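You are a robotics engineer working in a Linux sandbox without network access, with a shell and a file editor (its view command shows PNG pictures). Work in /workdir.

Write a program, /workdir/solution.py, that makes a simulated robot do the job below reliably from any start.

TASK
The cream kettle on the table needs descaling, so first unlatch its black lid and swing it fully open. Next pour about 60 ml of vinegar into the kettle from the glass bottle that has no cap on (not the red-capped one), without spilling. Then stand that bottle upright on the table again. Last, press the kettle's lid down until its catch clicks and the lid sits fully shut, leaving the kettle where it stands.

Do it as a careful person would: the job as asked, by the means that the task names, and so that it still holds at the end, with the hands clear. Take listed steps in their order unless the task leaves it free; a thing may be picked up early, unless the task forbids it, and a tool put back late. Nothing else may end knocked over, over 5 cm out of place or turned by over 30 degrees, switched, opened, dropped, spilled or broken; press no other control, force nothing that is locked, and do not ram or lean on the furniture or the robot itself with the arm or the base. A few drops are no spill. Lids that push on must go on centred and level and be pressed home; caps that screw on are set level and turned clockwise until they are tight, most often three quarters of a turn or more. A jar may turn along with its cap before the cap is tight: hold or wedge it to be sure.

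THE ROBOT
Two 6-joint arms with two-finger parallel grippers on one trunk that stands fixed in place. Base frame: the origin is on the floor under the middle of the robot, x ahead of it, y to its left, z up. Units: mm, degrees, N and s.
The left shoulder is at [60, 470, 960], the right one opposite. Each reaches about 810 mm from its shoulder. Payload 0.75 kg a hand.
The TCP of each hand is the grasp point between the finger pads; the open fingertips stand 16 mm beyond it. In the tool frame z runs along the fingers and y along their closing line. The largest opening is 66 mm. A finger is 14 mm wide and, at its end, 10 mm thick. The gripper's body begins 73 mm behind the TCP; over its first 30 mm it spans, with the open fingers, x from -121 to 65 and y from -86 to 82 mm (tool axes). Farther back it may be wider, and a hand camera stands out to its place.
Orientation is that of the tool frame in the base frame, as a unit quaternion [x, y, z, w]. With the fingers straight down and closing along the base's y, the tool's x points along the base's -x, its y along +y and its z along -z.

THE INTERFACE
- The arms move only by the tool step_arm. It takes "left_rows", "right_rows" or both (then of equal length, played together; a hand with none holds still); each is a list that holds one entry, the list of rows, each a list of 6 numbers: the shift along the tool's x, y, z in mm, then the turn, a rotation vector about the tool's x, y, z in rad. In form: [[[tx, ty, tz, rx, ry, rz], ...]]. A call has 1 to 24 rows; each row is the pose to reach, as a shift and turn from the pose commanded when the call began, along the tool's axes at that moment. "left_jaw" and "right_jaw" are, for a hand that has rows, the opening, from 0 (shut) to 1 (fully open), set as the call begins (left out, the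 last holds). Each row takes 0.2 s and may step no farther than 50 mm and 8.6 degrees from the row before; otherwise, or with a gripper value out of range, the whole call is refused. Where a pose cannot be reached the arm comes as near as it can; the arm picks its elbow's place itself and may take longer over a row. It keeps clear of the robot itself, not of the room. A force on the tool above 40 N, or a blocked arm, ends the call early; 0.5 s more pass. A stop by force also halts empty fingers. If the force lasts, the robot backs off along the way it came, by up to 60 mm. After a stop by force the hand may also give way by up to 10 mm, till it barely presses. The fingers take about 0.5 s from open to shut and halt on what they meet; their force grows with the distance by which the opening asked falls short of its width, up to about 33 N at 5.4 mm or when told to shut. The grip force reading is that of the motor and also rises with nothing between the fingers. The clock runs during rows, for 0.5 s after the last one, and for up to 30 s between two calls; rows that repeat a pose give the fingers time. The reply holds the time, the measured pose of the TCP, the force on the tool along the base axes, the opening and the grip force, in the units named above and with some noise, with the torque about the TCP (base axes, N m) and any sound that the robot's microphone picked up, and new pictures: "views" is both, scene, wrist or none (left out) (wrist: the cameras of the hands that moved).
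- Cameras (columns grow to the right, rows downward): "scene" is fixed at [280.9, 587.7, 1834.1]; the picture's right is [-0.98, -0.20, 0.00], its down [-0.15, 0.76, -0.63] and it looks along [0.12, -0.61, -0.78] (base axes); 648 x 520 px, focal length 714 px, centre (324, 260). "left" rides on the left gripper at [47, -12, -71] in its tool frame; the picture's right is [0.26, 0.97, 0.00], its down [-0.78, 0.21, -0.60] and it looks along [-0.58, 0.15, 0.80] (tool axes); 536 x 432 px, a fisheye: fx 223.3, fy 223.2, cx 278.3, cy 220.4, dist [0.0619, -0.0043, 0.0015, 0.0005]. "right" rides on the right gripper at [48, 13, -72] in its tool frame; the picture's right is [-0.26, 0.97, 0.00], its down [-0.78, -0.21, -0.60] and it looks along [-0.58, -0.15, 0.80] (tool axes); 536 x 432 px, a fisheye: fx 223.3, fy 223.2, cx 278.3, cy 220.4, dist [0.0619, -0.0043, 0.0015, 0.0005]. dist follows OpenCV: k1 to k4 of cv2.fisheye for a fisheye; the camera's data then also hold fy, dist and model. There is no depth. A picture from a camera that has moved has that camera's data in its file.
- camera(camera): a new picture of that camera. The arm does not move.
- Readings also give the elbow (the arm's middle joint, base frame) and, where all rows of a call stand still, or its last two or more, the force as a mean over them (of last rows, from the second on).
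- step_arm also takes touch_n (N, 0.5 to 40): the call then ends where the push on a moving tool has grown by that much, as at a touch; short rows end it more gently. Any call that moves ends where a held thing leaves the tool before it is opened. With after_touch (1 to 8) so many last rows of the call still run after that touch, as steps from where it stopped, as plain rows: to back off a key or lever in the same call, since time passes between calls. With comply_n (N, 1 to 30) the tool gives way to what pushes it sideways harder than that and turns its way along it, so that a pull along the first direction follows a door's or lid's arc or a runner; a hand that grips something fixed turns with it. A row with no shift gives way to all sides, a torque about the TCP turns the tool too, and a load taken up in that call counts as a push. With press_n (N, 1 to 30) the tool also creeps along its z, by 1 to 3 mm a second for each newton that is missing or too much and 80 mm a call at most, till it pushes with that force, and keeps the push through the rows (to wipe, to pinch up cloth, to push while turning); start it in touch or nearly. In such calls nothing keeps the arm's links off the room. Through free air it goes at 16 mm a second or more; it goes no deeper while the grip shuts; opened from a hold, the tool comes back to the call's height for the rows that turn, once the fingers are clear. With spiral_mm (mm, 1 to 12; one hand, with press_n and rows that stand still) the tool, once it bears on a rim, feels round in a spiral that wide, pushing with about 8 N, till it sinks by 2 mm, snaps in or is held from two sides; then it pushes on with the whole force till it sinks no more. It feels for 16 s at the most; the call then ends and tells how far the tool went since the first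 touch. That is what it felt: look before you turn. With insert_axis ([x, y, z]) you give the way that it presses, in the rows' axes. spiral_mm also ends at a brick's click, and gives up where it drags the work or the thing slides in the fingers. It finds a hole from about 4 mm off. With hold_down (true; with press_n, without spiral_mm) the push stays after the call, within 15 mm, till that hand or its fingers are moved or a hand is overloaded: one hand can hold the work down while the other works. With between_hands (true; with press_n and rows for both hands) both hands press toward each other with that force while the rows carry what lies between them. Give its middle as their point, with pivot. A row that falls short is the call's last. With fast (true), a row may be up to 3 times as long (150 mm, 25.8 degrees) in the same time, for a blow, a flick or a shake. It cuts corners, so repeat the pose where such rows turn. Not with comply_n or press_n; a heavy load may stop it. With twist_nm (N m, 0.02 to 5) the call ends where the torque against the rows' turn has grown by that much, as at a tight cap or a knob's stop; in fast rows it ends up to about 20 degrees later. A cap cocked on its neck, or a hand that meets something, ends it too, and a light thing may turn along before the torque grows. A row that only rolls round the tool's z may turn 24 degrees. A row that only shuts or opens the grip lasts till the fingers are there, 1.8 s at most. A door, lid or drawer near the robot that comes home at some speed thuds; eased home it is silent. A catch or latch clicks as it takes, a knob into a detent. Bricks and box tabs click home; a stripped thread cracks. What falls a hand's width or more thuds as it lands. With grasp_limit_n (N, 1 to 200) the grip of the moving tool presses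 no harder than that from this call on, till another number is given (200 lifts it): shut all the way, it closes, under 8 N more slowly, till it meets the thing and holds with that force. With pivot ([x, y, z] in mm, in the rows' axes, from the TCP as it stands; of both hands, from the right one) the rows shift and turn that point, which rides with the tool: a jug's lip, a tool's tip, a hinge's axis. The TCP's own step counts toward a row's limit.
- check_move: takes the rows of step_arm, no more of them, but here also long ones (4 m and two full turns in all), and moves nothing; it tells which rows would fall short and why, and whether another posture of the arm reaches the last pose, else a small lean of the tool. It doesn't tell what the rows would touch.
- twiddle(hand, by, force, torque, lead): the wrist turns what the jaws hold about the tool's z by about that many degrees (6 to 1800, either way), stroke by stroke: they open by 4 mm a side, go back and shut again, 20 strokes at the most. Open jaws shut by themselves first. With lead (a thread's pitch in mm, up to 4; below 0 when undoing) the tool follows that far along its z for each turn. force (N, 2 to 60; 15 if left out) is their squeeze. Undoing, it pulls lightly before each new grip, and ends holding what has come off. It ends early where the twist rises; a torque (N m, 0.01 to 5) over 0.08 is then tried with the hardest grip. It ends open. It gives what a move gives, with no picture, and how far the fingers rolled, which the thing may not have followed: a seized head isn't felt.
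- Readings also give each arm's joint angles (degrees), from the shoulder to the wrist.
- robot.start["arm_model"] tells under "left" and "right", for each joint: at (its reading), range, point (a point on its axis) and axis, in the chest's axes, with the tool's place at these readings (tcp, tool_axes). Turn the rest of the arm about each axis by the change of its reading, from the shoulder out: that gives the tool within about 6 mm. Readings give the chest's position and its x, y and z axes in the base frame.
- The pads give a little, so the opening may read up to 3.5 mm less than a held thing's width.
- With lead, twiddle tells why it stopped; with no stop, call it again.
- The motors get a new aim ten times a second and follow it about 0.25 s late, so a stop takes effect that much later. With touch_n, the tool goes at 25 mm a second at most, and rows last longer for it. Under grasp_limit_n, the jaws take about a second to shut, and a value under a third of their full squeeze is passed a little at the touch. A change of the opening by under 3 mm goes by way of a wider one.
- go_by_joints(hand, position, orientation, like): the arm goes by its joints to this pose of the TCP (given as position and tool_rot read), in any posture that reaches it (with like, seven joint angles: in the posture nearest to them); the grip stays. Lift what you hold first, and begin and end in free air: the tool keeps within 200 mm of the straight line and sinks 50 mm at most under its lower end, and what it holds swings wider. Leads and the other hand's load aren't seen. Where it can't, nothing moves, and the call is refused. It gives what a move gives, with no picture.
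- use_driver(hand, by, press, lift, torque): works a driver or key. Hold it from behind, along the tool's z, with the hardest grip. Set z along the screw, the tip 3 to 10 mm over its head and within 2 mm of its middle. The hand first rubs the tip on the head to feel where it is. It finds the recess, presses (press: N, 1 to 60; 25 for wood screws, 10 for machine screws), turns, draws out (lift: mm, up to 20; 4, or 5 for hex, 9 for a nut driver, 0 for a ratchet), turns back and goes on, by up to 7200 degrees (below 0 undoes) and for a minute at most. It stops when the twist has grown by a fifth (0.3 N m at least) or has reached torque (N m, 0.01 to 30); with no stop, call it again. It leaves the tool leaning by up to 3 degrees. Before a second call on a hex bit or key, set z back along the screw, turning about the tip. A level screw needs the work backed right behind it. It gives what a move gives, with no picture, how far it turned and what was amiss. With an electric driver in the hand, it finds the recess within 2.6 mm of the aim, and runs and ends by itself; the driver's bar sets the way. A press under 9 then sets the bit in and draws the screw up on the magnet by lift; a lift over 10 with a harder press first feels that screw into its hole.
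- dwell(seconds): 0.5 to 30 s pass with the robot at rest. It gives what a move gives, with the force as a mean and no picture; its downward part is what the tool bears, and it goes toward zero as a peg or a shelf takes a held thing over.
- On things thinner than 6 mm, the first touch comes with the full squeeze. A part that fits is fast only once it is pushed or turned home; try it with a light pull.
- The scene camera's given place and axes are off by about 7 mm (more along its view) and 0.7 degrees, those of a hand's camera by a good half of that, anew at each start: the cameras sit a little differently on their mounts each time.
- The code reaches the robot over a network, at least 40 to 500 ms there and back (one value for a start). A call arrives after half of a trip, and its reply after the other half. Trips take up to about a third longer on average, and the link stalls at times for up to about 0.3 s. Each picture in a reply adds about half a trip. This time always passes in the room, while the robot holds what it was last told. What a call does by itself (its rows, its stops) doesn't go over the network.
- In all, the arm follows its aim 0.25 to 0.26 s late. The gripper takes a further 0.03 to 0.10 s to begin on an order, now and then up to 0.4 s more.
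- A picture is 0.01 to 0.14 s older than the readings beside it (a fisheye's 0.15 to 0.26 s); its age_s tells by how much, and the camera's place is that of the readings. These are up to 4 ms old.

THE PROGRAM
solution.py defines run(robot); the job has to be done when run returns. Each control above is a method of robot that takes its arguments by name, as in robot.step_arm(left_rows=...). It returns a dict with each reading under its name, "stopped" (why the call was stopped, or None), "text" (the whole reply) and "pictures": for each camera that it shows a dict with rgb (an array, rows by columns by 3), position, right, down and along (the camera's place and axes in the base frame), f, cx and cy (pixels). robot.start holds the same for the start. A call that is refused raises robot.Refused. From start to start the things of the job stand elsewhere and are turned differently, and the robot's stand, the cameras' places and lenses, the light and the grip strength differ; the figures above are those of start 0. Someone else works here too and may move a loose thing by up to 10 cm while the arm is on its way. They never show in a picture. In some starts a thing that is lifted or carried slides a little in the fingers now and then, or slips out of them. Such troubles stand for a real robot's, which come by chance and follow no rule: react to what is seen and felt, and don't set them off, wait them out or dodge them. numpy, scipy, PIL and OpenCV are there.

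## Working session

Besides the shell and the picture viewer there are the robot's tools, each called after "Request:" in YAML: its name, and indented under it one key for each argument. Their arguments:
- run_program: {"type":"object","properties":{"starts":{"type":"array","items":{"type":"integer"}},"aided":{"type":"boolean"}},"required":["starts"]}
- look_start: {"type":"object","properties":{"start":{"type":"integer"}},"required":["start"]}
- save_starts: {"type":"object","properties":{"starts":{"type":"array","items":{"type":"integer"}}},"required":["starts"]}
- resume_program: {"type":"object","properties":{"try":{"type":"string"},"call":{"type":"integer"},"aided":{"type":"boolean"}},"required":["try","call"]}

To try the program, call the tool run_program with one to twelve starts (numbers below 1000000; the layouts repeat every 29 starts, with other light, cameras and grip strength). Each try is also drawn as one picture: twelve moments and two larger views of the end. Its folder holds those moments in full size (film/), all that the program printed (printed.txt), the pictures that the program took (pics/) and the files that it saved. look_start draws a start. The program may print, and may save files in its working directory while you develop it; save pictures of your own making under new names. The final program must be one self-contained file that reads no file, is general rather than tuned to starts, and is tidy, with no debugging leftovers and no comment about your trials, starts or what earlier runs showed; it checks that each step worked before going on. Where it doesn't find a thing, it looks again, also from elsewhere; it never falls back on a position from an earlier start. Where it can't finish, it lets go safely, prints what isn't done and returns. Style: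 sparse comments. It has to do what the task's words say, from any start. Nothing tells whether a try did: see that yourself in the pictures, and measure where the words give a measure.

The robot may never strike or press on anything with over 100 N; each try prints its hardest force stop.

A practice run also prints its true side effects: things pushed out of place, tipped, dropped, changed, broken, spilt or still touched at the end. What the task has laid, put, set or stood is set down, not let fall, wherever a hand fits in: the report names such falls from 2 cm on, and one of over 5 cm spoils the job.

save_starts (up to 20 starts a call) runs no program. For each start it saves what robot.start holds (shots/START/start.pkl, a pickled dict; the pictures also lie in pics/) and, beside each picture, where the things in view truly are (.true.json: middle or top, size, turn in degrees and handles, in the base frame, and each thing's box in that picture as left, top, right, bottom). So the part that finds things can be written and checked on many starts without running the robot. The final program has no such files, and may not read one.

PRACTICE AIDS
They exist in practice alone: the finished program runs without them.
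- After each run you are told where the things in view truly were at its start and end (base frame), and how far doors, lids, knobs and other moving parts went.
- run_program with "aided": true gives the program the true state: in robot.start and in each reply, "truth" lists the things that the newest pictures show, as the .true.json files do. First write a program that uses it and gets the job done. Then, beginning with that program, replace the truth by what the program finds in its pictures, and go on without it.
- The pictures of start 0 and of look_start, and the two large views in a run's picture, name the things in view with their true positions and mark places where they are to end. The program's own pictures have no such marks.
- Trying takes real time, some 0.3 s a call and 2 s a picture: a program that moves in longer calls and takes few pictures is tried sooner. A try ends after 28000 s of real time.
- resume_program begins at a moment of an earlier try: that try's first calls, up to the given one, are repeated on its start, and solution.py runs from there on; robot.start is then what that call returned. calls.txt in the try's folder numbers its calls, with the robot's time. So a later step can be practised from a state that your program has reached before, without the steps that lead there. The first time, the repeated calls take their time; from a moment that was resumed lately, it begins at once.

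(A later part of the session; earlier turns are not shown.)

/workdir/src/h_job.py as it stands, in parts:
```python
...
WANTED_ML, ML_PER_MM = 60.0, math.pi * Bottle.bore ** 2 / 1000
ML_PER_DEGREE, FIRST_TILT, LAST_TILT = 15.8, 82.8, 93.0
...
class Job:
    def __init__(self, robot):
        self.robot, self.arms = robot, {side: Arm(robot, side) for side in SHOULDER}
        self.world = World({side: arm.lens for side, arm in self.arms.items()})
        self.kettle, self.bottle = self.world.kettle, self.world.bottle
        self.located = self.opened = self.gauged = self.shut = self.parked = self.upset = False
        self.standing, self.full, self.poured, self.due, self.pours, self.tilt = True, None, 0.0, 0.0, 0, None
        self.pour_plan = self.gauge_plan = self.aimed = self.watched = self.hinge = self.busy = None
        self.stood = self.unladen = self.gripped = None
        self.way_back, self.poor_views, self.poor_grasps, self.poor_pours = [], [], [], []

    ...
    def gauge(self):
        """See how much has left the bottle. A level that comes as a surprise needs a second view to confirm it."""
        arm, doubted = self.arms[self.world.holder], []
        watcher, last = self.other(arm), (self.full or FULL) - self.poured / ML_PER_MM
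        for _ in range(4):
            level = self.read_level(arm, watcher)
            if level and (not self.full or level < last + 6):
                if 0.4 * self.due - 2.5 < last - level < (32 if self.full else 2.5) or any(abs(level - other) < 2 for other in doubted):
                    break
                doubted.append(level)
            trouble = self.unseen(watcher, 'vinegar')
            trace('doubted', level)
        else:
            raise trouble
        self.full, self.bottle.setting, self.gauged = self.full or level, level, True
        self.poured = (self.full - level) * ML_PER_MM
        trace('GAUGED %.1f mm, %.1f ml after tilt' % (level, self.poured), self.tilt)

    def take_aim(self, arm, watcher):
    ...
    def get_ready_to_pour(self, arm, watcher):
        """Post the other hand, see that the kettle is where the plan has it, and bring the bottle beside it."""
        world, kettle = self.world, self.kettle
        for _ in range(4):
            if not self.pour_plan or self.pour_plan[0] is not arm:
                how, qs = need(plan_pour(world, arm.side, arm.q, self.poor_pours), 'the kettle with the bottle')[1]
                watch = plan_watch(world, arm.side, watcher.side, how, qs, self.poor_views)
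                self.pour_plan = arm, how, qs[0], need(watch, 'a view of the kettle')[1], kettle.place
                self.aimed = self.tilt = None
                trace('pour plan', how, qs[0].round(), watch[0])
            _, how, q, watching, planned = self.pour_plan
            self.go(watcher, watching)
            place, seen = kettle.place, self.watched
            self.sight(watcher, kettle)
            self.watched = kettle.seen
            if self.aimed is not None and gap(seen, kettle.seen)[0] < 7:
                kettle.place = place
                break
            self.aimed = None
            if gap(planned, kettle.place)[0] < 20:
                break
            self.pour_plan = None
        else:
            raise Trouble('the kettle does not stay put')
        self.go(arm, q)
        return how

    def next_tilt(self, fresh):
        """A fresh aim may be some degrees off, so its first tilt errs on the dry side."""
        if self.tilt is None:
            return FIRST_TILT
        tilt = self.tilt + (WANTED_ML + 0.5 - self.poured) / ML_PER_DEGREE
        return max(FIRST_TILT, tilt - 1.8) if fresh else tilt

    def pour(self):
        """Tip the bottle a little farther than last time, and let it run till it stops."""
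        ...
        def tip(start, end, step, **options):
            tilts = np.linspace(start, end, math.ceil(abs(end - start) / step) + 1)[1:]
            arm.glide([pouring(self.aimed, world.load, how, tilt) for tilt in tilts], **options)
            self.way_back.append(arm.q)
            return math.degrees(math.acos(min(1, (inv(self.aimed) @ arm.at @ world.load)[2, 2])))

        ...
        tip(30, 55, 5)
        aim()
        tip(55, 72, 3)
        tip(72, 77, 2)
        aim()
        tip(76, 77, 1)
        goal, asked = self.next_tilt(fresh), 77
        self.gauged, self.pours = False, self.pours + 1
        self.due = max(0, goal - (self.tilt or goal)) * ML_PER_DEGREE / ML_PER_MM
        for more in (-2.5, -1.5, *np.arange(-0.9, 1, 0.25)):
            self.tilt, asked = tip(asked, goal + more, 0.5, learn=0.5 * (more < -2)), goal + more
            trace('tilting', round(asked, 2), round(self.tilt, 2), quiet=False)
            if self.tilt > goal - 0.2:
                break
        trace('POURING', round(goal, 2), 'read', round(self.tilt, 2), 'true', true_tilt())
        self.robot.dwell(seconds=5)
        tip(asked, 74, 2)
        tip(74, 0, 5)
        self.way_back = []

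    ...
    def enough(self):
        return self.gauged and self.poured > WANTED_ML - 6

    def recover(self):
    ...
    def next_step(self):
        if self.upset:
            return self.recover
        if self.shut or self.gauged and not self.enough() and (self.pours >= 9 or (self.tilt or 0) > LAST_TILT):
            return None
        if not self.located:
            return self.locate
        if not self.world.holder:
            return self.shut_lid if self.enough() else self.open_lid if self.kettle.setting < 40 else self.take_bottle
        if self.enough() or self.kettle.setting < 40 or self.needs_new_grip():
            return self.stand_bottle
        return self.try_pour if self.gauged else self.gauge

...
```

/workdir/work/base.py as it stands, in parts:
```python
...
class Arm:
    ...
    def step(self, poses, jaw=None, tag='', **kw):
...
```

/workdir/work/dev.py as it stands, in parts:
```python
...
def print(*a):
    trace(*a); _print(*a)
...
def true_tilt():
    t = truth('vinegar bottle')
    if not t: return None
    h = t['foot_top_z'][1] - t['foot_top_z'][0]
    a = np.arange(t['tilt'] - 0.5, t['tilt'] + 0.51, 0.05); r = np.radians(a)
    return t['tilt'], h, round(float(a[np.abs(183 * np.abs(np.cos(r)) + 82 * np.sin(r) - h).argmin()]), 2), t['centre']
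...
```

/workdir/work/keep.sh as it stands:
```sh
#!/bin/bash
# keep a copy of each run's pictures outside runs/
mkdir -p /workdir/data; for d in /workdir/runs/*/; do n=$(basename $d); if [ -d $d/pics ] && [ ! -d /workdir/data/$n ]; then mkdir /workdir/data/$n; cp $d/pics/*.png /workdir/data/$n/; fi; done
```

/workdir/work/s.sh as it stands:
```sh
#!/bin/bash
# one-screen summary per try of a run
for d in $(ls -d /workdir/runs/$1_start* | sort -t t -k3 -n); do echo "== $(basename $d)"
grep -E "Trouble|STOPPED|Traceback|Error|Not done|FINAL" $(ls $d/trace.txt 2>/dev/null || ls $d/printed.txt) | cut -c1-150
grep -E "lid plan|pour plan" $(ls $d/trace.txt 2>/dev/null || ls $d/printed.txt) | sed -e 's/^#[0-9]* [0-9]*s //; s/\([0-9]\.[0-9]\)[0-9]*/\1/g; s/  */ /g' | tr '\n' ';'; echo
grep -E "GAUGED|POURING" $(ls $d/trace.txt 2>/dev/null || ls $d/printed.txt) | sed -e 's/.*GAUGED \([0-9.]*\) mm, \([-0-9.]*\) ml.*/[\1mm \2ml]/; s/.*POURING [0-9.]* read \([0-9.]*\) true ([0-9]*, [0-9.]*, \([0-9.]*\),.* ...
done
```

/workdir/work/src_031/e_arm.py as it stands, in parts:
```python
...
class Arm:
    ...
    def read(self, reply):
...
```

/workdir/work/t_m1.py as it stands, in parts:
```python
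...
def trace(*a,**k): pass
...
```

```bash
cd /workdir && work/keep.sh; work/s.sh 032; grep -E "STEP|slid|GAUGED|doubted|FIT load|set down" runs/032_start139/trace.txt | cut -c1-150 | head -150
```

```text
== 032_start130
#209 531s FINAL scene level 58.0 (0.79) from 81.9: 54 ml
lid plan 18.2 left (210, 70, 180);pour plan (100, -90, 260) [ 63. 20. 83. -91. -27. 86.] 9.4;lid plan 16.3 left (180, 70, 0);
[82.5mm 0.0ml] 83.04(83.5) [81.7mm 1.9ml] 86.75(87.45) [57.9mm 56.0ml] 
== 032_start131
#253 661s FINAL scene level 57.0 (0.72) from 81.5: 56 ml
lid plan 19.8 right (90, 15, 180);pour plan (240, -90, 350) [ 63. 21. 64. 42. 22. -43.] 5.7;lid plan 18.0 right (90, 15, 180);
[81.4mm 0.0ml] 82.62(82.9) [81.4mm -0.1ml] 86.72(86.85) [60.6mm 47.4ml] 87.49(87.5) [55.9mm 57.9ml] 
== 032_start133
#285 727s FINAL scene level 51.3 (0.66) from 81.0: 67 ml
lid plan 16.3 left (220, 60, 0);pour plan (110, -90, 260) [ 62. 28. 71. 76. 16. -79.] 4.1;lid plan 15.8 left (220, 60, 180);
[80.8mm 0.0ml] 82.67(82.5) [80.5mm 0.7ml] 86.49(86.5) [62.8mm 41.0ml] 88.02(88.5) [51.6mm 66.5ml] 
== 032_start135
#235 625s FINAL scene level 52.0 (0.63) from 81.4: 67 ml
lid plan 16.5 left (300, 20, 180);pour plan (100, -90, 260) [ 56. 16. 91. -87. -30. 79.] 8.5;lid plan 13.5 left (300, 20, 180);
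[79.8mm 0.0ml] 82.61(84.5) [76.3mm 8.0ml] 85.82(87.5) [59.1mm 47.1ml] 86.72(88.5) [52.6mm 61.8ml] 
== 032_start137
#226 634s FINAL scene level 55.7 (0.61) from 83.5: 63 ml
lid plan 15.1 left (150, 60, 180);pour plan (110, -90, 260) [ 74. 0. 112. -70. -24. 63.] 4.9;lid plan 14.7 left (150, 60, 180);
[80.3mm 0.0ml] 82.7(84.5) [71.6mm 19.7ml] 85.14(87.5) [56.8mm 53.2ml] 85.64(87.5) [52.3mm 63.6ml] 
== 032_start139
#552 1584s FINAL scene level 57.7 (0.80) from 80.6: 52 ml
lid plan 15.8 left (90, 70, 0);pour plan (70, 90, 350) [ 52. 21. 65. -52. 30. 54.] 9.4;lid plan 14.3 left (110, 40, 180);
[80.3mm 0.0ml] 82.72(84.5) [71.0mm 21.1ml] 85.37(87.15) [57.1mm 52.7ml] 84.25(85.55) [56.9mm 53.2ml] 84.55(86.2) [57.1mm 52.7ml] 85.09(86.5) [57.2mm 52.6ml] 83.72(85.2) [56.6mm 54.0ml] 84.17(85.5) [56.9mm 53.1ml] 84.61(85.85) [57.1mm 52.7ml] 85.25(86.5) [56.1mm 55.0ml] 
== 032_start140
#203 610s FINAL scene level 55.1 (0.56) from 84.2: 66 ml
lid plan 17.3 right (100, 25, 180);pour plan (190, -105, 270) [ 84. 35. 58. -64. 22. 67.] 3.7;lid plan 16.6 right (100, 20, 180);
[81.8mm 0.0ml] 82.99(86.2) [67.6mm 32.2ml] 84.59(87.5) [56.2mm 58.1ml] 
== 032_start141
#206 575s FINAL scene level 56.0 (0.74) from -1.0: -130 ml
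lid plan 10.0 left (270, 25, 180);pour plan (180, -90, 260) [ 58. 7. 104. -87. -44. 74.] 3.0;lid plan 9.5 left (270, 25, 180);
[79.4mm 0.0ml] 82.72(85.5) [66.7mm 29.0ml] 84.75(87.5) [53.5mm 58.9ml] 
== 032_start153
#233 780s FINAL scene level 59.2 (0.63) from 81.9: 52 ml
lid plan 14.8 right (90, 20, 180);pour plan (270, -90, 350) [ 58. 3. 91. 75. 40. -81.] 3.9;lid plan 14.3 right (80, 15, 180);
[80.6mm 0.0ml] 82.7(81.5) [80.3mm 0.6ml] 86.92(85.5) [65.3mm 34.8ml] 88.63(87.5) [56.4mm 55.0ml] 
#1 0s STEP locate
#2 0s STEP open_lid
#51 143s STEP locate
#52 143s STEP take_bottle
#69 184s FIT load Bottle merit 0.35 share 0.37 support 26 x [ 2.   0.2 -0.5  0.  -0.1 -0.1  0.  -0.  -0.   0. ] setting -1.0 lid 81.9 [419.0, 101.0, 9
#71 192s FIT load Bottle merit 0.31 share 0.33 support 24 x [ 4.8 -0.5 -0.9 -0.1  1.7  0.1 -0.   0.  -0.   0. ] setting -1.0 lid 81.9 [419.0, 101.0, 9
#71 192s slid [-8.2  0.   0.6 -0.  -1.4  0. ] in all [-0. -0.  0.  0.  0.  0.] 57.0
#71 192s STEP gauge
#74 209s FIT load Bottle merit 0.45 share 0.47 support 34 x [ 0.9  0.1  0.1  0.  -0.1 -0.1  0.  -0.  -0.   0. ] setting -1.0 lid 81.9 [419.0, 101.0, 9
#74 209s slid [-0.5  0.   1.  -0.   0.8  0. ] in all [-8.2 -0.   0.6  0.  -1.4  0. ] 57.0
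#77 220s doubted None
#80 238s FIT load Bottle merit 0.36 share 0.38 support 28 x [ 0.2 -0.3  0.3  0.  -0.2 -0.2 -0.   0.   0.   0. ] setting -1.0 lid 81.9 [419.0, 101.0, 9
#80 238s slid [-0.3  0.   0.3 -0.   1.2  0. ] in all [-8.2 -0.   0.6  0.  -1.4  0. ] 57.0
#82 247s GAUGED 80.3 mm, 0.0 ml after tilt None
#82 247s STEP try_pour
#88 293s FIT load Bottle merit 0.41 share 0.43 support 31 x [-1.5 -0.2 -0.  -0.   0.1 -0.  -0.   0.   0.   0. ] setting -1.0 lid 81.9 [419.0, 101.0, 9
#88 293s slid [ 1.4  0.   0.6 -0.   0.9  0. ] in all [-8.2 -0.   0.6  0.  -1.4  0. ] 56.7
#93 303s FIT load Bottle merit 0.53 share 0.56 support 40 x [-0.5 -0.   0.  -0.   0.   0.  -0.  -0.  -0.   0. ] setting -1.0 lid 81.9 [419.0, 101.0, 9
#93 303s slid [ 5.8  0.  -1.4  0.   1.8  0. ] in all [-8.2 -0.   0.6  0.  -1.4  0. ] 56.7
#97 311s FIT load Bottle merit 0.58 share 0.60 support 43 x [ 0. -0. -0.  0. -0. -0.  0.  0. -0.  0.] setting -1.0 lid 81.9 [419.0, 101.0, 918.0] -132
#97 311s slid [3.2 0.  1.2 0.  1.1 0. ] in all [-2.4 -0.  -0.5  0.   0.4  0. ] 55.9
#109 337s STEP gauge
#111 348s FIT load Bottle merit 0.45 share 0.48 support 32 x [ 0.5  0.  -0.4  0.   0.3 -0.   0.   0.   0.   0. ] setting -1.0 lid 81.8 [419.0, 101.0, 
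#111 348s slid [16.   0.   4.9 -0.   1.7  0. ] in all [-2.4 -0.  -0.5  0.   0.4  0. ] 55.9
#112 348s FIT load Bottle merit 0.47 share 0.50 support 33 x [ 0.4 -0.  -0.1  0.  -0.  -0.1 -0.   0.   0.   0. ] setting -1.0 lid 81.8 [419.0, 101.0, 
#112 348s slid [-0.6  0.   0.  -0.   0.1  0. ] in all [13.7 -0.   4.5 -0.   2.1  0. ] 55.9
#116 372s GAUGED 71.0 mm, 21.1 ml after tilt 82.71916842821868
#116 372s STEP try_pour
#125 400s FIT load Bottle merit 0.54 share 0.57 support 39 x [-0.5 -0.   0.  -0.   0.1  0.  -0.   0.   0.   0. ] setting -1.0 lid 81.8 [419.0, 101.0, 
#125 400s slid [ 5.6  0.  -1.9  0.   1.3  0. ] in all [13.7 -0.   4.5 -0.   2.1  0. ] 55.9
#129 408s FIT load Bottle merit 0.60 share 0.64 support 43 x [ 0.1  0.1  0.1  0.  -0.3 -0.  -0.  -0.  -0.   0. ] setting -1.0 lid 81.8 [419.0, 101.0, 
#129 408s slid [-0.1 -0.  -0.9 -0.   1.6  0. ] in all [19.3 -0.   2.3 -0.   3.4  0. ] 55.9
#141 436s STEP gauge
#143 449s FIT load Bottle merit 0.46 share 0.49 support 33 x [ 0.2 -0.   0.1  0.  -0.1 -0.1 -0.   0.  -0.   0. ] setting -1.0 lid 81.8 [419.0, 101.0, 
#143 449s slid [-1.6  0.   0.8 -0.  -0.2  0. ] in all [19.3 -0.   2.3 -0.   3.4  0. ] 55.9
#147 464s GAUGED 57.1 mm, 52.7 ml after tilt 85.36916964340296
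#147 464s STEP stand_bottle
#150 476s FIT load Bottle merit 0.46 share 0.49 support 33 x [ 0.5 -0.  -0.3  0.   0.1 -0.1  0.   0.   0.   0. ] setting -1.0 lid 81.8 [419.0, 101.0, 
#150 476s slid [-1.5  0.   1.  -0.  -0.3  0. ] in all [19.3 -0.   2.3 -0.   3.4  0. ] 55.9
#152 482s FIT load Bottle merit 0.36 share 0.39 support 26 x [ 0.7 -0.1 -0.2 -0.   0.  -0.  -0.   0.   0.   0. ] setting -1.0 lid 81.8 [419.0, 101.0, 
#152 482s slid [ 0.7  0.   0.3  0.  -0.4  0. ] in all [19.3 -0.   2.3 -0.   3.4  0. ] 55.9
#163 497s set down -4 [0.8 1.5 3.9] [-5.9 -5.6 11.9] {'name': 'vinegar bottle', 'centre': [368.0, -150.0, 912.0], 'size': [58.0, 58.0, 183.0], 'yaw': 
#171 520s STEP locate
#172 520s STEP take_bottle
#189 562s FIT load Bottle merit 0.38 share 0.40 support 29 x [-0.5 -0.2  0.2 -0.  -0.1 -0.1 -0.   0.  -0.   0. ] setting -1.0 lid 81.8 [419.0, 101.0, 
#191 567s FIT load Bottle merit 0.40 share 0.41 support 29 x [ 0.3  0.   0.1  0.  -0.1 -0.   0.  -0.  -0.   0. ] setting -1.0 lid 81.8 [419.0, 101.0, 
#191 567s slid [ 0.1  0.   0.3 -0.  -0.3  0. ] in all [-0. -0. -0.  0.  0.  0.] 55.9
#191 567s STEP try_pour
#197 586s FIT load Bottle merit 0.41 share 0.42 support 30 x [ 1.6  0.   0.3 -0.  -0.4  0.1 -0.  -0.  -0.   0. ] setting -1.0 lid 81.8 [419.0, 101.0, 
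#197 586s slid [-2.1  0.  -0.3  0.   0.2 -0. ] in all [-0. -0. -0.  0.  0.  0.] 55.9
#202 596s FIT load Bottle merit 0.55 share 0.57 support 41 x [-0.  0. -0.  0.  0. -0.  0. -0. -0.  0.] setting -1.0 lid 81.8 [419.0, 101.0, 918.0] -13
#202 596s slid [-0.1  0.  -0.2  0.  -0.1 -0. ] in all [-0. -0. -0.  0.  0.  0.] 55.9
#206 604s FIT load Bottle merit 0.59 share 0.61 support 44 x [-0. -0. -0. -0.  0.  0.  0. -0. -0.  0.] setting -1.0 lid 81.8 [419.0, 101.0, 918.0] -13
#206 604s slid [ 0.   0.  -0.  -0.  -0.1  0. ] in all [-0. -0. -0.  0.  0.  0.] 55.9
#218 631s STEP gauge
#220 643s FIT load Bottle merit 0.47 share 0.49 support 35 x [ 0.4  0.  -0.   0.  -0.1 -0.   0.  -0.  -0.   0. ] setting -1.0 lid 81.8 [419.0, 101.0, 
#220 643s slid [-2.8 -0.  -0.  -0.   0.6  0. ] in all [-0. -0. -0.  0.  0.  0.] 55.9
#224 659s GAUGED 56.9 mm, 53.2 ml after tilt 84.25166528139754
#224 659s STEP try_pour
#233 688s FIT load Bottle merit 0.52 share 0.54 support 39 x [-0.1 -0.  -0.   0.   0.  -0.   0.   0.  -0.   0. ] setting -1.0 lid 81.8 [419.0, 101.0, 
#233 688s slid [-0.3  0.   1.5  0.  -1.4  0. ] in all [-0. -0. -0.  0.  0.  0.] 55.9
#237 696s FIT load Bottle merit 0.57 share 0.60 support 43 x [ 0.2  0.   0.   0.  -0.  -0.  -0.   0.  -0.   0. ] setting -1.0 lid 81.8 [419.0, 101.0, 
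#237 696s slid [-1.2 -0.  -0.1 -0.   0.3  0. ] in all [-0. -0. -0.  0.  0.  0.] 55.9
#247 721s STEP gauge
#249 726s FIT load Bottle merit 0.44 share 0.46 support 33 x [-0.1  0.   0.   0.   0.   0.   0.  -0.  -0.   0. ] setting -1.0 lid 81.8 [419.0, 101.0, 
#249 726s slid [ 3.5 -0.   1.3 -0.   0.8  0. ] in all [-0. -0. -0.  0.  0.  0.] 55.9
#253 741s GAUGED 57.1 mm, 52.7 ml after tilt 84.54598121030065
#253 741s STEP try_pour
#262 770s FIT load Bottle merit 0.54 share 0.57 support 40 x [ 1.  -0.3 -1.5  0.   1.2 -0.3  0.   0.   0.   0. ] setting -1.0 lid 81.8 [419.0, 101.0, 
#262 770s slid [10.8  0.   4.2 -0.  -0.5  0. ] in all [-0. -0. -0.  0.  0.  0.] 55.9
#266 778s FIT load Bottle merit 0.56 share 0.60 support 41 x [ 0.3  0.   0.   0.  -0.1 -0.  -0.   0.  -0.   0. ] setting -1.0 lid 81.8 [419.0, 101.0, 
#266 778s slid [-0.6  0.   0.1 -0.   0.4  0. ] in all [10.8 -0.   4.2 -0.  -0.5  0. ] 55.9
#278 805s STEP gauge
#281 819s FIT load Bottle merit 0.48 share 0.51 support 34 x [-0.5 -0.   0.  -0.   0.1  0.  -0.  -0.  -0.   0. ] setting -1.0 lid 81.8 [419.0, 101.0, 
#281 819s slid [ 7.4 -0.   1.1 -0.   1.2  0. ] in all [10.8 -0.   4.2 -0.  -0.5  0. ] 55.9
#284 837s FIT load Bottle merit 0.46 share 0.49 support 33 x [ 0.3 -0.2 -0.1  0.  -0.1 -0.2 -0.   0.  -0.   0. ] setting -1.0 lid 81.8 [419.0, 101.0, 
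#284 837s slid [ 0.5  0.   2.3 -0.  -0.   0. ] in all [18.4 -0.   5.  -0.   0.8 -0. ] 55.9
#288 852s GAUGED 57.2 mm, 52.6 ml after tilt 85.0898562532027
#288 852s STEP stand_bottle
#291 864s FIT load Bottle merit 0.45 share 0.48 support 32 x [ 0.1 -0.1 -0.2  0.   0.2 -0.1 -0.   0.  -0.   0. ] setting -1.0 lid 81.8 [419.0, 101.0, 
#291 864s slid [ 1.1  0.   2.1 -0.   0.1  0. ] in all [18.4 -0.   5.  -0.   0.8 -0. ] 55.9
#293 869s FIT load Bottle merit 0.44 share 0.46 support 31 x [-0.2  0.   0.2  0.  -0.1 -0.  -0.  -0.  -0.   0. ] setting -1.0 lid 81.8 [419.0, 101.0, 
#293 869s slid [ 0.3  0.   1.1 -0.   1.   0. ] in all [18.4 -0.   5.  -0.   0.8 -0. ] 55.9
#304 884s set down -4 [0.9 1.7 3.4] [-7.  -7.8 12.2] {'name': 'vinegar bottle', 'centre': [368.0, -148.0, 912.0], 'size': [58.0, 58.0, 183.0], 'yaw': 
#312 909s STEP locate
#313 909s STEP take_bottle
#339 959s FIT load Bottle merit 0.36 share 0.37 support 27 x [ 0.2  0.1 -0.1  0.  -0.4 -0.1  0.  -0.  -0.   0. ] setting -1.0 lid 81.8 [419.0, 101.0, 
#341 967s FIT load Bottle merit 0.36 share 0.37 support 27 x [ 3.9 -0.2 -0.3 -0.   1.1  0.  -0.   0.   0.   0. ] setting -1.0 lid 81.8 [419.0, 101.0, 
#341 967s slid [-3.9  0.   0.3  0.  -1.1 -0. ] in all [-0. -0. -0.  0.  0.  0.] 55.7
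#341 967s STEP try_pour
#347 989s FIT load Bottle merit 0.40 share 0.42 support 30 x [-1.6  0.2  0.9 -0.  -0.4  0.2  0.  -0.  -0.   0. ] setting -1.0 lid 81.8 [419.0, 101.0, 
#347 989s slid [ 0.7  0.   0.4  0.  -0.3 -0. ] in all [-0. -0. -0.  0.  0.  0.] 55.7
#352 998s FIT load Bottle merit 0.53 share 0.55 support 39 x [-0.5 -0.  -0.1 -0.   0.2  0.   0.   0.  -0.   0. ] setting -1.0 lid 81.8 [419.0, 101.0, 
#352 998s slid [ 5.6  0.   3.1 -0.  -0.6  0. ] in all [-0. -0. -0.  0.  0.  0.] 55.7
#356 1006s FIT load Bottle merit 0.57 share 0.60 support 42 x [ 0.1 -0.   0.   0.  -0.  -0.  -0.   0.  -0.   0. ] setting -1.0 lid 81.8 [419.0, 101.0,
#356 1006s slid [ 0.3  0.   0.  -0.   0.2  0. ] in all [ 5.6 -0.   3.1  0.  -0.6 -0. ] 55.7
#368 1032s STEP gauge
#370 1043s FIT load Bottle merit 0.45 share 0.47 support 34 x [ 3.2 -0.3 -2.5  0.1  1.2 -0.5 -0.   0.  -0.   0. ] setting -1.0 lid 81.8 [419.0, 101.0,
#370 1043s slid [-3.   0.   3.9 -0.  -0.7  0. ] in all [ 5.6 -0.   3.1  0.  -0.6 -0. ] 55.7
#372 1054s FIT load Bottle merit 0.41 share 0.43 support 31 x [ 1.5  0.2 -0.8 -0.   0.4  0.1  0.  -0.  -0.   0. ] setting -1.0 lid 81.8 [419.0, 101.0,
#372 1054s slid [-3.8 -0.   1.8 -0.  -0.9  0. ] in all [ 2.6 -0.   7.   0.  -1.3 -0. ] 55.7
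#373 1054s FIT load Bottle merit 0.42 share 0.44 support 32 x [ 0.7  0.6 -0.6 -0.1  0.2  0.3  0.  -0.  -0.   0. ] setting -1.0 lid 81.8 [419.0, 101.0,
#373 1054s slid [-0.6 -0.   0.5 -0.  -0.2  0. ] in all [-1.3 -0.   8.9 -0.  -2.1 -0. ] 55.7
#377 1077s GAUGED 56.6 mm, 54.0 ml after tilt 83.71525248308724
#377 1077s STEP try_pour
#386 1106s FIT load Bottle merit 0.55 share 0.58 support 40 x [ 0.6 -0.   0.1  0.  -0.2 -0.  -0.   0.   0.   0. ] setting -1.0 lid 81.8 [419.0, 101.0,
#386 1106s slid [10.5  0.  -4.8 -0.   1.7  0. ] in all [-1.3 -0.   8.9 -0.  -2.1 -0. ] 55.7
#390 1114s FIT load Bottle merit 0.57 share 0.60 support 42 x [ 0.8  0.  -0.1  0.  -0.1 -0.1  0.   0.  -0.   0. ] setting -1.0 lid 81.8 [419.0, 101.0,
#390 1114s slid [-0.9  0.   0.2 -0.   0.4  0. ] in all [ 9.5 -0.   4.1 -0.  -0.4 -0. ] 55.7
#401 1140s STEP gauge
#403 1152s FIT load Bottle merit 0.47 share 0.49 support 35 x [ 0.2 -0.  -0.2  0.   0.1 -0.1 -0.   0.   0.   0. ] setting -1.0 lid 81.8 [419.0, 101.0,
#403 1152s slid [-1.4  0.   3.7 -0.  -1.   0. ] in all [ 9.5 -0.   4.1 -0.  -0.4 -0. ] 55.7
#405 1163s FIT load Bottle merit 0.37 share 0.39 support 27 x [ 1.9 -0.1 -0.1  0.  -0.3 -0.2 -0.   0.   0.   0. ] setting -1.0 lid 81.8 [419.0, 101.0,
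#405 1163s slid [ 6.5  0.  -2.6 -0.   1.   0. ] in all [ 8.  -0.   8.  -0.  -1.4 -0. ] 55.7
#406 1163s FIT load Bottle merit 0.35 share 0.37 support 26 x [ 0.5  0.   0.2 -0.  -0.   0.   0.  -0.   0.   0. ] setting -1.0 lid 81.8 [419.0, 101.0,
#406 1163s slid [-0.5  0.  -0.5 -0.   0.5  0. ] in all [14.6 -0.   5.3 -0.  -0.4 -0. ] 55.7
#410 1196s GAUGED 56.9 mm, 53.1 ml after tilt 84.17137862507133
#410 1196s STEP try_pour
#419 1224s FIT load Bottle merit 0.53 share 0.56 support 39 x [ 0.3  0.   0.   0.  -0.1 -0.  -0.   0.   0.   0. ] setting -1.0 lid 81.8 [419.0, 101.0,
#419 1224s slid [-1.1  0.  -0.2 -0.   0.2  0. ] in all [14.6 -0.   5.3 -0.  -0.4 -0. ] 55.7
#423 1232s FIT load Bottle merit 0.56 share 0.59 support 41 x [ 0.7 -0.   0.   0.  -0.2 -0.1 -0.   0.   0.   0. ] setting -1.0 lid 81.8 [419.0, 101.0,
#423 1232s slid [-2.7  0.  -0.1 -0.   1.   0. ] in all [14.6 -0.   5.3 -0.  -0.4 -0. ] 55.7
#436 1260s STEP gauge
#438 1266s FIT load Bottle merit 0.40 share 0.43 support 29 x [ 0.5 -0.  -0.3  0.   0.1 -0.1 -0.   0.  -0.   0. ] setting -1.0 lid 81.8 [419.0, 101.0,
#438 1266s slid [-1.   0.   4.4 -0.   0.8  0. ] in all [14.6 -0.   5.3 -0.  -0.4 -0. ] 55.7
#440 1277s FIT load Bottle merit 0.44 share 0.47 support 32 x [-0.3 -0.1  0.1  0.  -0.  -0.1 -0.   0.   0.   0. ] setting -1.0 lid 81.8 [419.0, 101.0,
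#440 1277s slid [ 1.   0.  -0.3 -0.   0.1  0. ] in all [13.7 -0.   9.5 -0.   0.4  0. ] 55.7
#444 1292s GAUGED 57.1 mm, 52.7 ml after tilt 84.61332688632034
#444 1292s STEP try_pour
#453 1321s FIT load Bottle merit 0.55 share 0.59 support 40 x [-0.2 -0.   0.1  0.  -0.1 -0.  -0.  -0.   0.   0. ] setting -1.0 lid 81.8 [419.0, 101.0,
#453 1321s slid [ 5.9  0.  -1.1 -0.   5.3  0. ] in all [13.7 -0.   9.5 -0.   0.4  0. ] 55.7
#457 1329s FIT load Bottle merit 0.55 share 0.58 support 40 x [ 0.2  0.   0.1  0.  -0.1 -0.  -0.  -0.   0.   0. ] setting -1.0 lid 81.8 [419.0, 101.0,
#457 1329s slid [-0.   0.   0.2 -0.   0.2  0. ] in all [20.4 -0.   7.1 -0.   5.7  0. ] 55.7
#468 1355s STEP gauge
#470 1367s FIT load Bottle merit 0.47 share 0.50 support 33 x [ 2.1 -0.3 -2.3  0.1  1.8 -0.6 -0.   0.   0.   0. ] setting -1.0 lid 81.8 [419.0, 101.0,
#470 1367s slid [ 5.9  0.   2.9 -0.  -4.2  0. ] in all [20.4 -0.   7.1 -0.   5.7  0. ] 55.7
#472 1377s FIT load Bottle merit 0.45 share 0.50 support 33 x [ 0.7 -0.2 -0.8  0.1  0.6 -0.3 -0.   0.   0.   0. ] setting -1.0 lid 81.8 [419.0, 101.0,
#472 1377s slid [-1.2  0.   1.9 -0.  -1.8  0. ] in all [25.7 -0.  11.5 -0.   1.5  0. ] 55.7
#475 1391s GAUGED 56.1 mm, 55.0 ml after tilt 85.24624873553294
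#475 1391s STEP stand_bottle
#478 1400s FIT load Bottle merit 0.48 share 0.51 support 34 x [ 0.  -0.  -0.1  0.   0.  -0.  -0.   0.  -0.   0. ] setting -1.0 lid 81.8 [419.0, 101.0,
#478 1400s slid [ 0.1  0.   0.  -0.  -0.1  0. ] in all [25.7 -0.  11.5 -0.   1.5  0. ] 55.7
#480 1406s FIT load Bottle merit 0.44 share 0.47 support 32 x [-0.1 -0.1 -0.1  0.   0.2 -0.  -0.   0.   0.   0. ] setting -1.0 lid 81.8 [419.0, 101.0,
#480 1406s slid [-0.6  0.   1.4 -0.  -1.7  0. ] in all [25.7 -0.  11.5 -0.   1.5  0. ] 55.7
#492 1421s set down -4 [0.  1.7 2.8] [-8.6 -6.1 12.2] {'name': 'vinegar bottle', 'centre': [368.0, -150.0, 912.0], 'size': [58.0, 58.0, 183.0], 'yaw':
#499 1438s STEP locate
#500 1438s STEP shut_lid
#547 1561s STEP leave
```

```bash
cd /workdir && grep -n "self.tilt\b\|self.due\|self.pours" src/h_job.py && python - <<'EOF'
p='src/h_job.py'; s=open(p).read()
def rep(a,b):
    global s
    assert s.count(a)==1,(a,s.count(a)); s=s.replace(a,b)
rep('''        self.located = self.opened = self.gauged = self.shut = self.parked = self.upset = False
        self.standing, self.full, self.poured, self.due, self.pours, self.tilt = True, None, 0.0, 0.0, 0, None
''','''        self.located = self.opened = self.gauged = self.dry = self.shut = self.parked = self.upset = False
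        self.standing, self.full, self.poured, self.due, self.pours, self.tilts = True, None, 0.0, 0.0, 0, []
''')
rep('''        self.poured = (self.full - level) * ML_PER_MM
        trace('GAUGED %.1f mm, %.1f ml after tilt' % (level, self.poured), self.tilt)
''','''        self.poured, self.dry = (self.full - level) * ML_PER_MM, last - level < 1
        trace('GAUGED %.1f mm, %.1f ml after tilt' % (level, self.poured), self.tilts[-1:])
''')
rep("self.aimed = self.tilt = None","self.aimed, self.tilts = None, []")
rep('''        """A fresh aim may be some degrees off, so its first tilt errs on the dry side."""
        if self.tilt is None:
            return FIRST_TILT
        tilt = self.tilt + (WANTED_ML + 0.5 - self.poured) / ML_PER_DEGREE
        return max(FIRST_TILT, tilt - 1.8) if fresh else tilt
''','''        """A fresh aim may be off, so its first tilt errs on the dry side. A dry tilt is followed by a larger step."""
        if not self.tilts:
            return FIRST_TILT
        more = (WANTED_ML + 0.5 - self.poured) / ML_PER_DEGREE
        return max(FIRST_TILT, max(self.tilts) + more - 1.3) if fresh else self.tilts[-1] + more + 0.35 * self.dry
''')
rep("self.due = max(0, goal - (self.tilt or goal)) * ML_PER_DEGREE / ML_PER_MM","self.due = max(0, goal - max(self.tilts, default=goal)) * ML_PER_DEGREE / ML_PER_MM")
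rep('''            self.tilt, asked = tip(asked, goal + more, 0.5, learn=0.5 * (more < -2)), goal + more
            trace('tilting', round(asked, 2), round(self.tilt, 2), quiet=False)
            if self.tilt > goal - 0.2:
                break
        trace('POURING', round(goal, 2), 'read', round(self.tilt, 2), 'true', true_tilt())
''','''            self.tilts.append(tip(asked, goal + more, 0.5, learn=0.5 * (more < -2)))
            asked = goal + more
            trace('tilting', round(asked, 2), round(self.tilts[-1], 2), quiet=False)
            if self.tilts[-1] > goal - 0.2:
                break
        trace('POURING', round(goal, 2), 'read', round(self.tilts[-1], 2), 'true', true_tilt())
''')
rep('''        return self.gauged and self.poured > WANTED_ML - 6
''','''        return self.gauged and self.poured > WANTED_ML - 6 - max(0, self.pours - 4)
''')
rep("(self.pours >= 9 or (self.tilt or 0) > LAST_TILT)","(self.pours >= 10 or max(self.tilts, default=0) > LAST_TILT)")
open(p,'w').write(s)
EOF
grep -n "self.tilt\b" src/h_job.py; cat src/a_geom.py
```

```text
28:        self.standing, self.full, self.poured, self.due, self.pours, self.tilt = True, None, 0.0, 0.0, 0, None
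337:                if 0.4 * self.due - 2.5 < last - level < (32 if self.full else 2.5) or any(abs(level - other) < 2 for other in doubted):
346:        trace('GAUGED %.1f mm, %.1f ml after tilt' % (level, self.poured), self.tilt)
370:                self.aimed = self.tilt = None
391:        if self.tilt is None:
393:        tilt = self.tilt + (WANTED_ML + 0.5 - self.poured) / ML_PER_DEGREE
430:        self.gauged, self.pours = False, self.pours + 1
431:        self.due = max(0, goal - (self.tilt or goal)) * ML_PER_DEGREE / ML_PER_MM
433:            self.tilt, asked = tip(asked, goal + more, 0.5, learn=0.5 * (more < -2)), goal + more
434:            trace('tilting', round(asked, 2), round(self.tilt, 2), quiet=False)
435:            if self.tilt > goal - 0.2:
437:        trace('POURING', round(goal, 2), 'read', round(self.tilt, 2), 'true', true_tilt())
515:        if self.shut or self.gauged and not self.enough() and (self.pours >= 9 or (self.tilt or 0) > LAST_TILT):
540:        checks = {'opening the lid': self.opened or self.pours, 'pouring (%.0f ml measured)' % self.poured: self.enough(),
import contextlib
import copy
import math

import cv2
import numpy as np
from scipy.optimize import least_squares
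from scipy.spatial.distance import cdist
from scipy.spatial.transform import Rotation

X, Y, UP = np.eye(3)


# ---- Geometry ----

def norm(v):
    v = np.asarray(v, float)
    return v / np.maximum(np.linalg.norm(v, axis=-1, keepdims=True), 1e-9)


def turn(axis, deg):
    return cv2.Rodrigues(norm(axis) * math.radians(deg))[0]


def rotvec(R):
    return Rotation.from_matrix(R).as_rotvec()


def pose(R=np.eye(3), p=(0, 0, 0)):
    T = np.eye(4)
    T[:3, :3], T[:3, 3] = R, p
    return T


def shift(*p):
    return pose(p=p)


def nudge(x):
    return pose(cv2.Rodrigues(np.radians(x[3:6]))[0], x[:3])


def inv(T):
    return pose(T[:3, :3].T, -T[:3, :3].T @ T[:3, 3])


def apply(T, points):
    return np.asarray(points, float) @ T[:3, :3].T + T[:3, 3]


def heading(deg):
    return turn(UP, deg)[:, 0]


def bearing(v):
    return math.degrees(math.atan2(v[1], v[0]))


def gap(A, B):
    return np.linalg.norm(A[:3, 3] - B[:3, 3]), math.degrees(np.linalg.norm(rotvec(A[:3, :3].T @ B[:3, :3])))


def line(A, B, mm=30.0, deg=6.0):
    d, a = gap(A, B)
    n, w = max(1, math.ceil(max(d / mm, a / deg))), rotvec(A[:3, :3].T @ B[:3, :3])
    return [pose(A[:3, :3] @ cv2.Rodrigues(w * s)[0], A[:3, 3] + s * (B[:3, 3] - A[:3, 3]))
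            for s in np.arange(1, n + 1) / n]


def spaced(points, n):
    """n points along a polyline, with their tangents."""
    points = np.asarray(points, float)
    s = np.r_[0, np.cumsum(np.linalg.norm(np.diff(points, axis=0), axis=1))]
    t, h = (np.arange(n) + 0.5) / n * s[-1], s[-1] / n / 2
    before, here, after = (np.column_stack([np.interp(t + d, s, c) for c in points.T]) for d in (-h, 0, h))
    return here, norm(after - before)


def circle(r, z, n, lo=0.0, hi=360.0):
    """Points, tangents and outward directions of a level arc."""
    a = np.radians(lo + (np.arange(n) + 0.5) / n * (hi - lo))
    out = np.column_stack([np.cos(a), np.sin(a), 0 * a])
    return out * r + UP * z, np.cross(UP, out), out


def to_revolved(P, profile):
    """Signed distance to a solid of revolution given as (z, r) pairs."""
    r, z = np.hypot(P[..., 0], P[..., 1]), P[..., 2]
    side = r - np.interp(z, profile[:, 0], profile[:, 1])
    ends = np.maximum(profile[0, 0] - z, z - profile[-1, 0])
    return np.hypot(np.maximum(side, 0), np.maximum(ends, 0)) + np.minimum(np.maximum(side, ends), 0)


def to_polyline(P, corners):
    corners, best = np.asarray(corners, float), np.inf
    for a, b in zip(corners, corners[1:]):
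        s = np.clip((P - a) @ (b - a) / ((b - a) @ (b - a)), 0, 1)
        best = np.minimum(best, ((P - a - s[..., None] * (b - a)) ** 2).sum(-1))
    return np.sqrt(best)


# ---- The arms' kinematics ----

SHOULDER = {'left': np.array([60.0, 470.0, 960.0]), 'right': np.array([60.0, -470.0, 960.0])}
UPPER, FORE, HAND = (60.0, 300.0), 300.0, 200.0
LOW = np.array([-175, -104, 2, -175, -105, -175.0])
HIGH = np.array([175, 70, 178, 175, 126, 175.0])
JOINT_STEP = np.array([3.5, 3.5, 4.5, 7, 7, 7])
SIGNS = {'left': np.array([-1, 1, 1, -1, 1, -1.0]), 'right': np.ones(6)}
LEVEL = turn(Y, 90)


def tool_axes(azimuth, dip, roll=0.0):
    """Fingers point along the azimuth, dipped below the horizon; unrolled, the camera is underneath."""
    return turn(UP, azimuth) @ turn(Y, dip) @ LEVEL @ turn(UP, roll)


def forward(side, q):
    """Tool pose, elbow and wrist for six joint angles."""
    R = turn(UP, q[0]) @ turn(Y, q[1])
    elbow = SHOULDER[side] + R @ [UPPER[0], 0, UPPER[1]]
    R = R @ turn(Y, q[2] - 90)
    wrist = elbow + R[:, 0] * FORE
    R = R @ turn(X, q[3]) @ turn(Y, q[4]) @ turn(X, q[5])
    return pose(R @ LEVEL, wrist + R[:, 0] * HAND), elbow, wrist


def postures(side, T, spare=0.0):
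    """The joint angles, elbow up and that far within their ranges, that reach a tool pose."""
    w = T[:3, 3] - HAND * T[:3, 2] - SHOULDER[side]
    out, d, upper = math.hypot(w[0], w[1]), np.linalg.norm(w), math.hypot(*UPPER)
    if not 60 < d < upper + FORE - 0.5:
        return []
    lean = math.degrees(math.atan2(*UPPER))
    a0 = bearing(w)
    a1 = math.degrees(math.atan2(out, w[2]) - math.acos((upper ** 2 + d * d - FORE ** 2) / (2 * upper * d))) - lean
    a2 = 180 - math.degrees(math.acos((upper ** 2 + FORE ** 2 - d * d) / (2 * upper * FORE))) + lean
    M = (turn(UP, a0) @ turn(Y, a1 + a2 - 90)).T @ T[:3, :3] @ LEVEL.T
    found = []
    for s in (1, -1):
        wrist = np.degrees([math.atan2(s * M[1, 0], -s * M[2, 0]), s * math.acos(min(max(M[0, 0], -1), 1)),
                            math.atan2(s * M[0, 1], s * M[0, 2])])
        q = np.array([a0, a1, a2, *wrist])
        if np.all(q > LOW + spare) and np.all(q < HIGH - spare):
            found.append(q)
    return found


def follow(side, path, q, spare=0.0, jump=40.0):
    """Joint angles along a path of poses, or None where the arm cannot follow it smoothly."""
    qs = []
    for T in path:
        options = [o for o in postures(side, T, spare) if np.abs(o - q).max() < jump]
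        if not options:
            return None
        q = options[0]
        qs.append(q)
    return np.array(qs)


def compromise(side, T, q):
    """For a pose that the arm cannot take from q: a posture that keeps its place and gives up some of its turn."""
    def misses(p):
        D = inv(T) @ forward(side, p)[0]
        return np.r_[3 * D[:3, 3], np.degrees(rotvec(D[:3, :3])), 0.15 * (p - q)]

    return least_squares(misses, np.clip(q, LOW + 2.1, HIGH - 2.1), bounds=(LOW + 2, HIGH - 2)).x


def nearest(qs, q):
    return min(qs, key=lambda other: np.abs(other - q).sum())


def timed(corners, pace=1.0):
    """Rows of joint angles through the corners, easing in and out. A wrist that comes straight only bends."""
    corners = np.array(corners)
    for i, (a, b) in enumerate(zip(corners, corners[1:])):
        if a[4] * b[4] < 0 and abs(a[4]) > 2:
            straight = np.tile(a + (b - a) * a[4] / (a[4] - b[4]), (4, 1))
            straight[:, 4] = np.sign(a[4]) * np.array([10, 4, -4, -10])
            return np.vstack([timed([*corners[:i + 1], straight[0]], pace), straight[1:3],
                              timed([straight[3], *corners[i + 1:]], pace)])
    s = np.r_[0, np.cumsum(np.abs(np.diff(corners, axis=0) / JOINT_STEP).max(1) / pace + 1e-6)]
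    steps = np.r_[0.3, 0.65, np.ones(max(0, math.ceil(s[-1] - 1.9))), 0.65, 0.3]
    return np.column_stack([np.interp(np.cumsum(steps) / steps.sum() * s[-1], s, c) for c in corners.T])
```

```bash
cd /workdir && cat > work/final.py <<'EOF'
import glob,re
head='''"""Open the kettle's lid, pour in about 60 ml of vinegar, stand the bottle again and press the lid shut.

The things are found by fitting their outlines to the pictures. One hand works while the other watches it.
The vinegar is dosed by tilt, and checked by its level in the bottle after each pour.
"""
'''
s=''.join(open(f).read() for f in sorted(glob.glob('/workdir/src/[a-y]_*.py')))
s='\n'.join(l for l in s.split('\n') if not re.match(r'\s*(trace|show)\(',l))
open('/workdir/work/final_solution.py','w').write(head+s.rstrip('\n')+'\n')
EOF
python work/final.py && python -m py_compile work/final_solution.py && python -m pyflakes work/final_solution.py; grep -n -E "trace|show\(|truth|print\(" work/final_solution.py; wc work/final_solution.py; awk 'length>125' work/final_solution.py | wc -l; awk '{print length}' work/final_solution.py | sort -n | tail -3
python - <<'EOF'
import ast,re
s=open('/workdir/work/final_solution.py').read(); t=ast.parse(s)
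names=[n.name for n in ast.walk(t) if isinstance(n,(ast.FunctionDef,ast.ClassDef))]
for n in t.body:
    if isinstance(n,ast.Assign):
        for x in ast.walk(n.targets[0]):
            if isinstance(x,ast.Name): names.append(x.id)
names+=list(set(re.findall(r'self\.(\w+)',s)))
print([n for n in set(names) if len(re.findall(r'\b%s\b'%n,s))<2])
EOF
```

```text
1715:                print('Trouble:', trouble)
1729:    print('Not done: ' + ', '.join(undone) if undone else 'Done; poured about %.0f ml.' % job.poured)
 1729 10809 82045 work/final_solution.py
6
133
135
136
['covariance', 'share']
python3.13: No module named pyflakes
```

```bash
cd /workdir && cat > work/lint.py <<'EOF'
import ast,sys,builtins,re
s=open(sys.argv[1]).read(); t=ast.parse(s)
glob_names={n.name for n in t.body if isinstance(n,(ast.FunctionDef,ast.ClassDef))}
for n in t.body:
    if isinstance(n,ast.Assign):
        glob_names|={x.id for x in ast.walk(n.targets[0]) if isinstance(x,ast.Name)}
    if isinstance(n,(ast.Import,ast.ImportFrom)):
        for a in n.names:
            nm=a.asname or a.name; glob_names.add(nm)
            if len(re.findall(r'\b%s\b'%nm,s))<2: print('unused import',nm)
def funcs(node):
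    for n in node.body:
        if isinstance(n,ast.FunctionDef): yield n
        elif isinstance(n,ast.ClassDef): yield from funcs(n)
for f in funcs(t):
    st={x.id for x in ast.walk(f) if isinstance(x,ast.Name) and isinstance(x.ctx,ast.Store)}
    ar={x.arg for x in ast.walk(f) if isinstance(x,ast.arg)}
    inner={x.name for x in ast.walk(f) if isinstance(x,(ast.FunctionDef,ast.ExceptHandler))}
    ld={x.id for x in ast.walk(f) if isinstance(x,ast.Name) and isinstance(x.ctx,ast.Load)}
    for v in (st|ar)-ld-{'_','self','cls'}: print('unused',f.name,v)
    for v in ld-st-ar-inner-glob_names-set(dir(builtins)): print('undefined',f.name,v)
attrs={x.attr for x in ast.walk(t) if isinstance(x,ast.Attribute) and isinstance(x.ctx,ast.Store)}-{x.attr for x in ast.walk(t) if isinstance(x,ast.Attribute) and isinstance(x.ctx,ast.Load)}
print('attributes never read',attrs)
for i,l in enumerate(s.split('\n')):
    if len(l)>124: print(i+1,len(l),l.strip()[:60])
EOF
python work/lint.py work/final_solution.py; grep -n "self.support\|self.share\|covariance" src/*.py; grep -n "#" work/final_solution.py | grep -v "# ----"
```

```text
attributes never read {'share', 'covariance'}
605 130 shape = [(8.8, 16, 2), (22, -30, 8), (27, -40, 16), (30, -50
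1063 125 cost += max(0, 20 - room) + 2 * max(0, 3 - over_lid) + np.pt
1079 133 path = [shift(0, 0, up) @ at_bottle(B, azimuth, back) for up
1082 132 arms = [np.vstack([links, carried(T, PALM), carried(T, OPEN_
1103 125 hand = np.vstack([PALM, OPEN_FINGERS, carried(load, GLASS_BA
1199 135 return cheapest([(abs(x - 400) / 40 + abs(y - 150) / 30 + ab
1504 128 return self.barely_held() or self.gauged and np.any(np.abs(s
1526 136 if 0.4 * self.due - 2.5 < last - level < (32 if self.full el
src/b_vision.py:202:        self.support = weight @ (clear * np.exp(-0.5 * (r + J @ dx) ** 2))
src/b_vision.py:203:        self.share = self.support / (weight.sum() + 5)
src/b_vision.py:204:        self.merit = self.support / (0.6 * weight.sum() + 0.4 * E[:, WEIGHT].sum() + 5) \
src/b_vision.py:206:        self.covariance = np.linalg.inv(H) * (0.6 + reach / 4) ** 2
514:        # Along each line of sight: drop the edges that are hidden, or black on black.
687:        # The fingers have slid up to where the bottle is as narrow as their opening.
1253:    # Looking
1350:    # The lid
1373:        # The open lid falls at a nudge, so the fingers keep farther from it.
1464:    # The bottle
1597:            # Once pouring has begun the angles stay as they are, for each dose builds on the last one's tilt.
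1664:    # The whole
```

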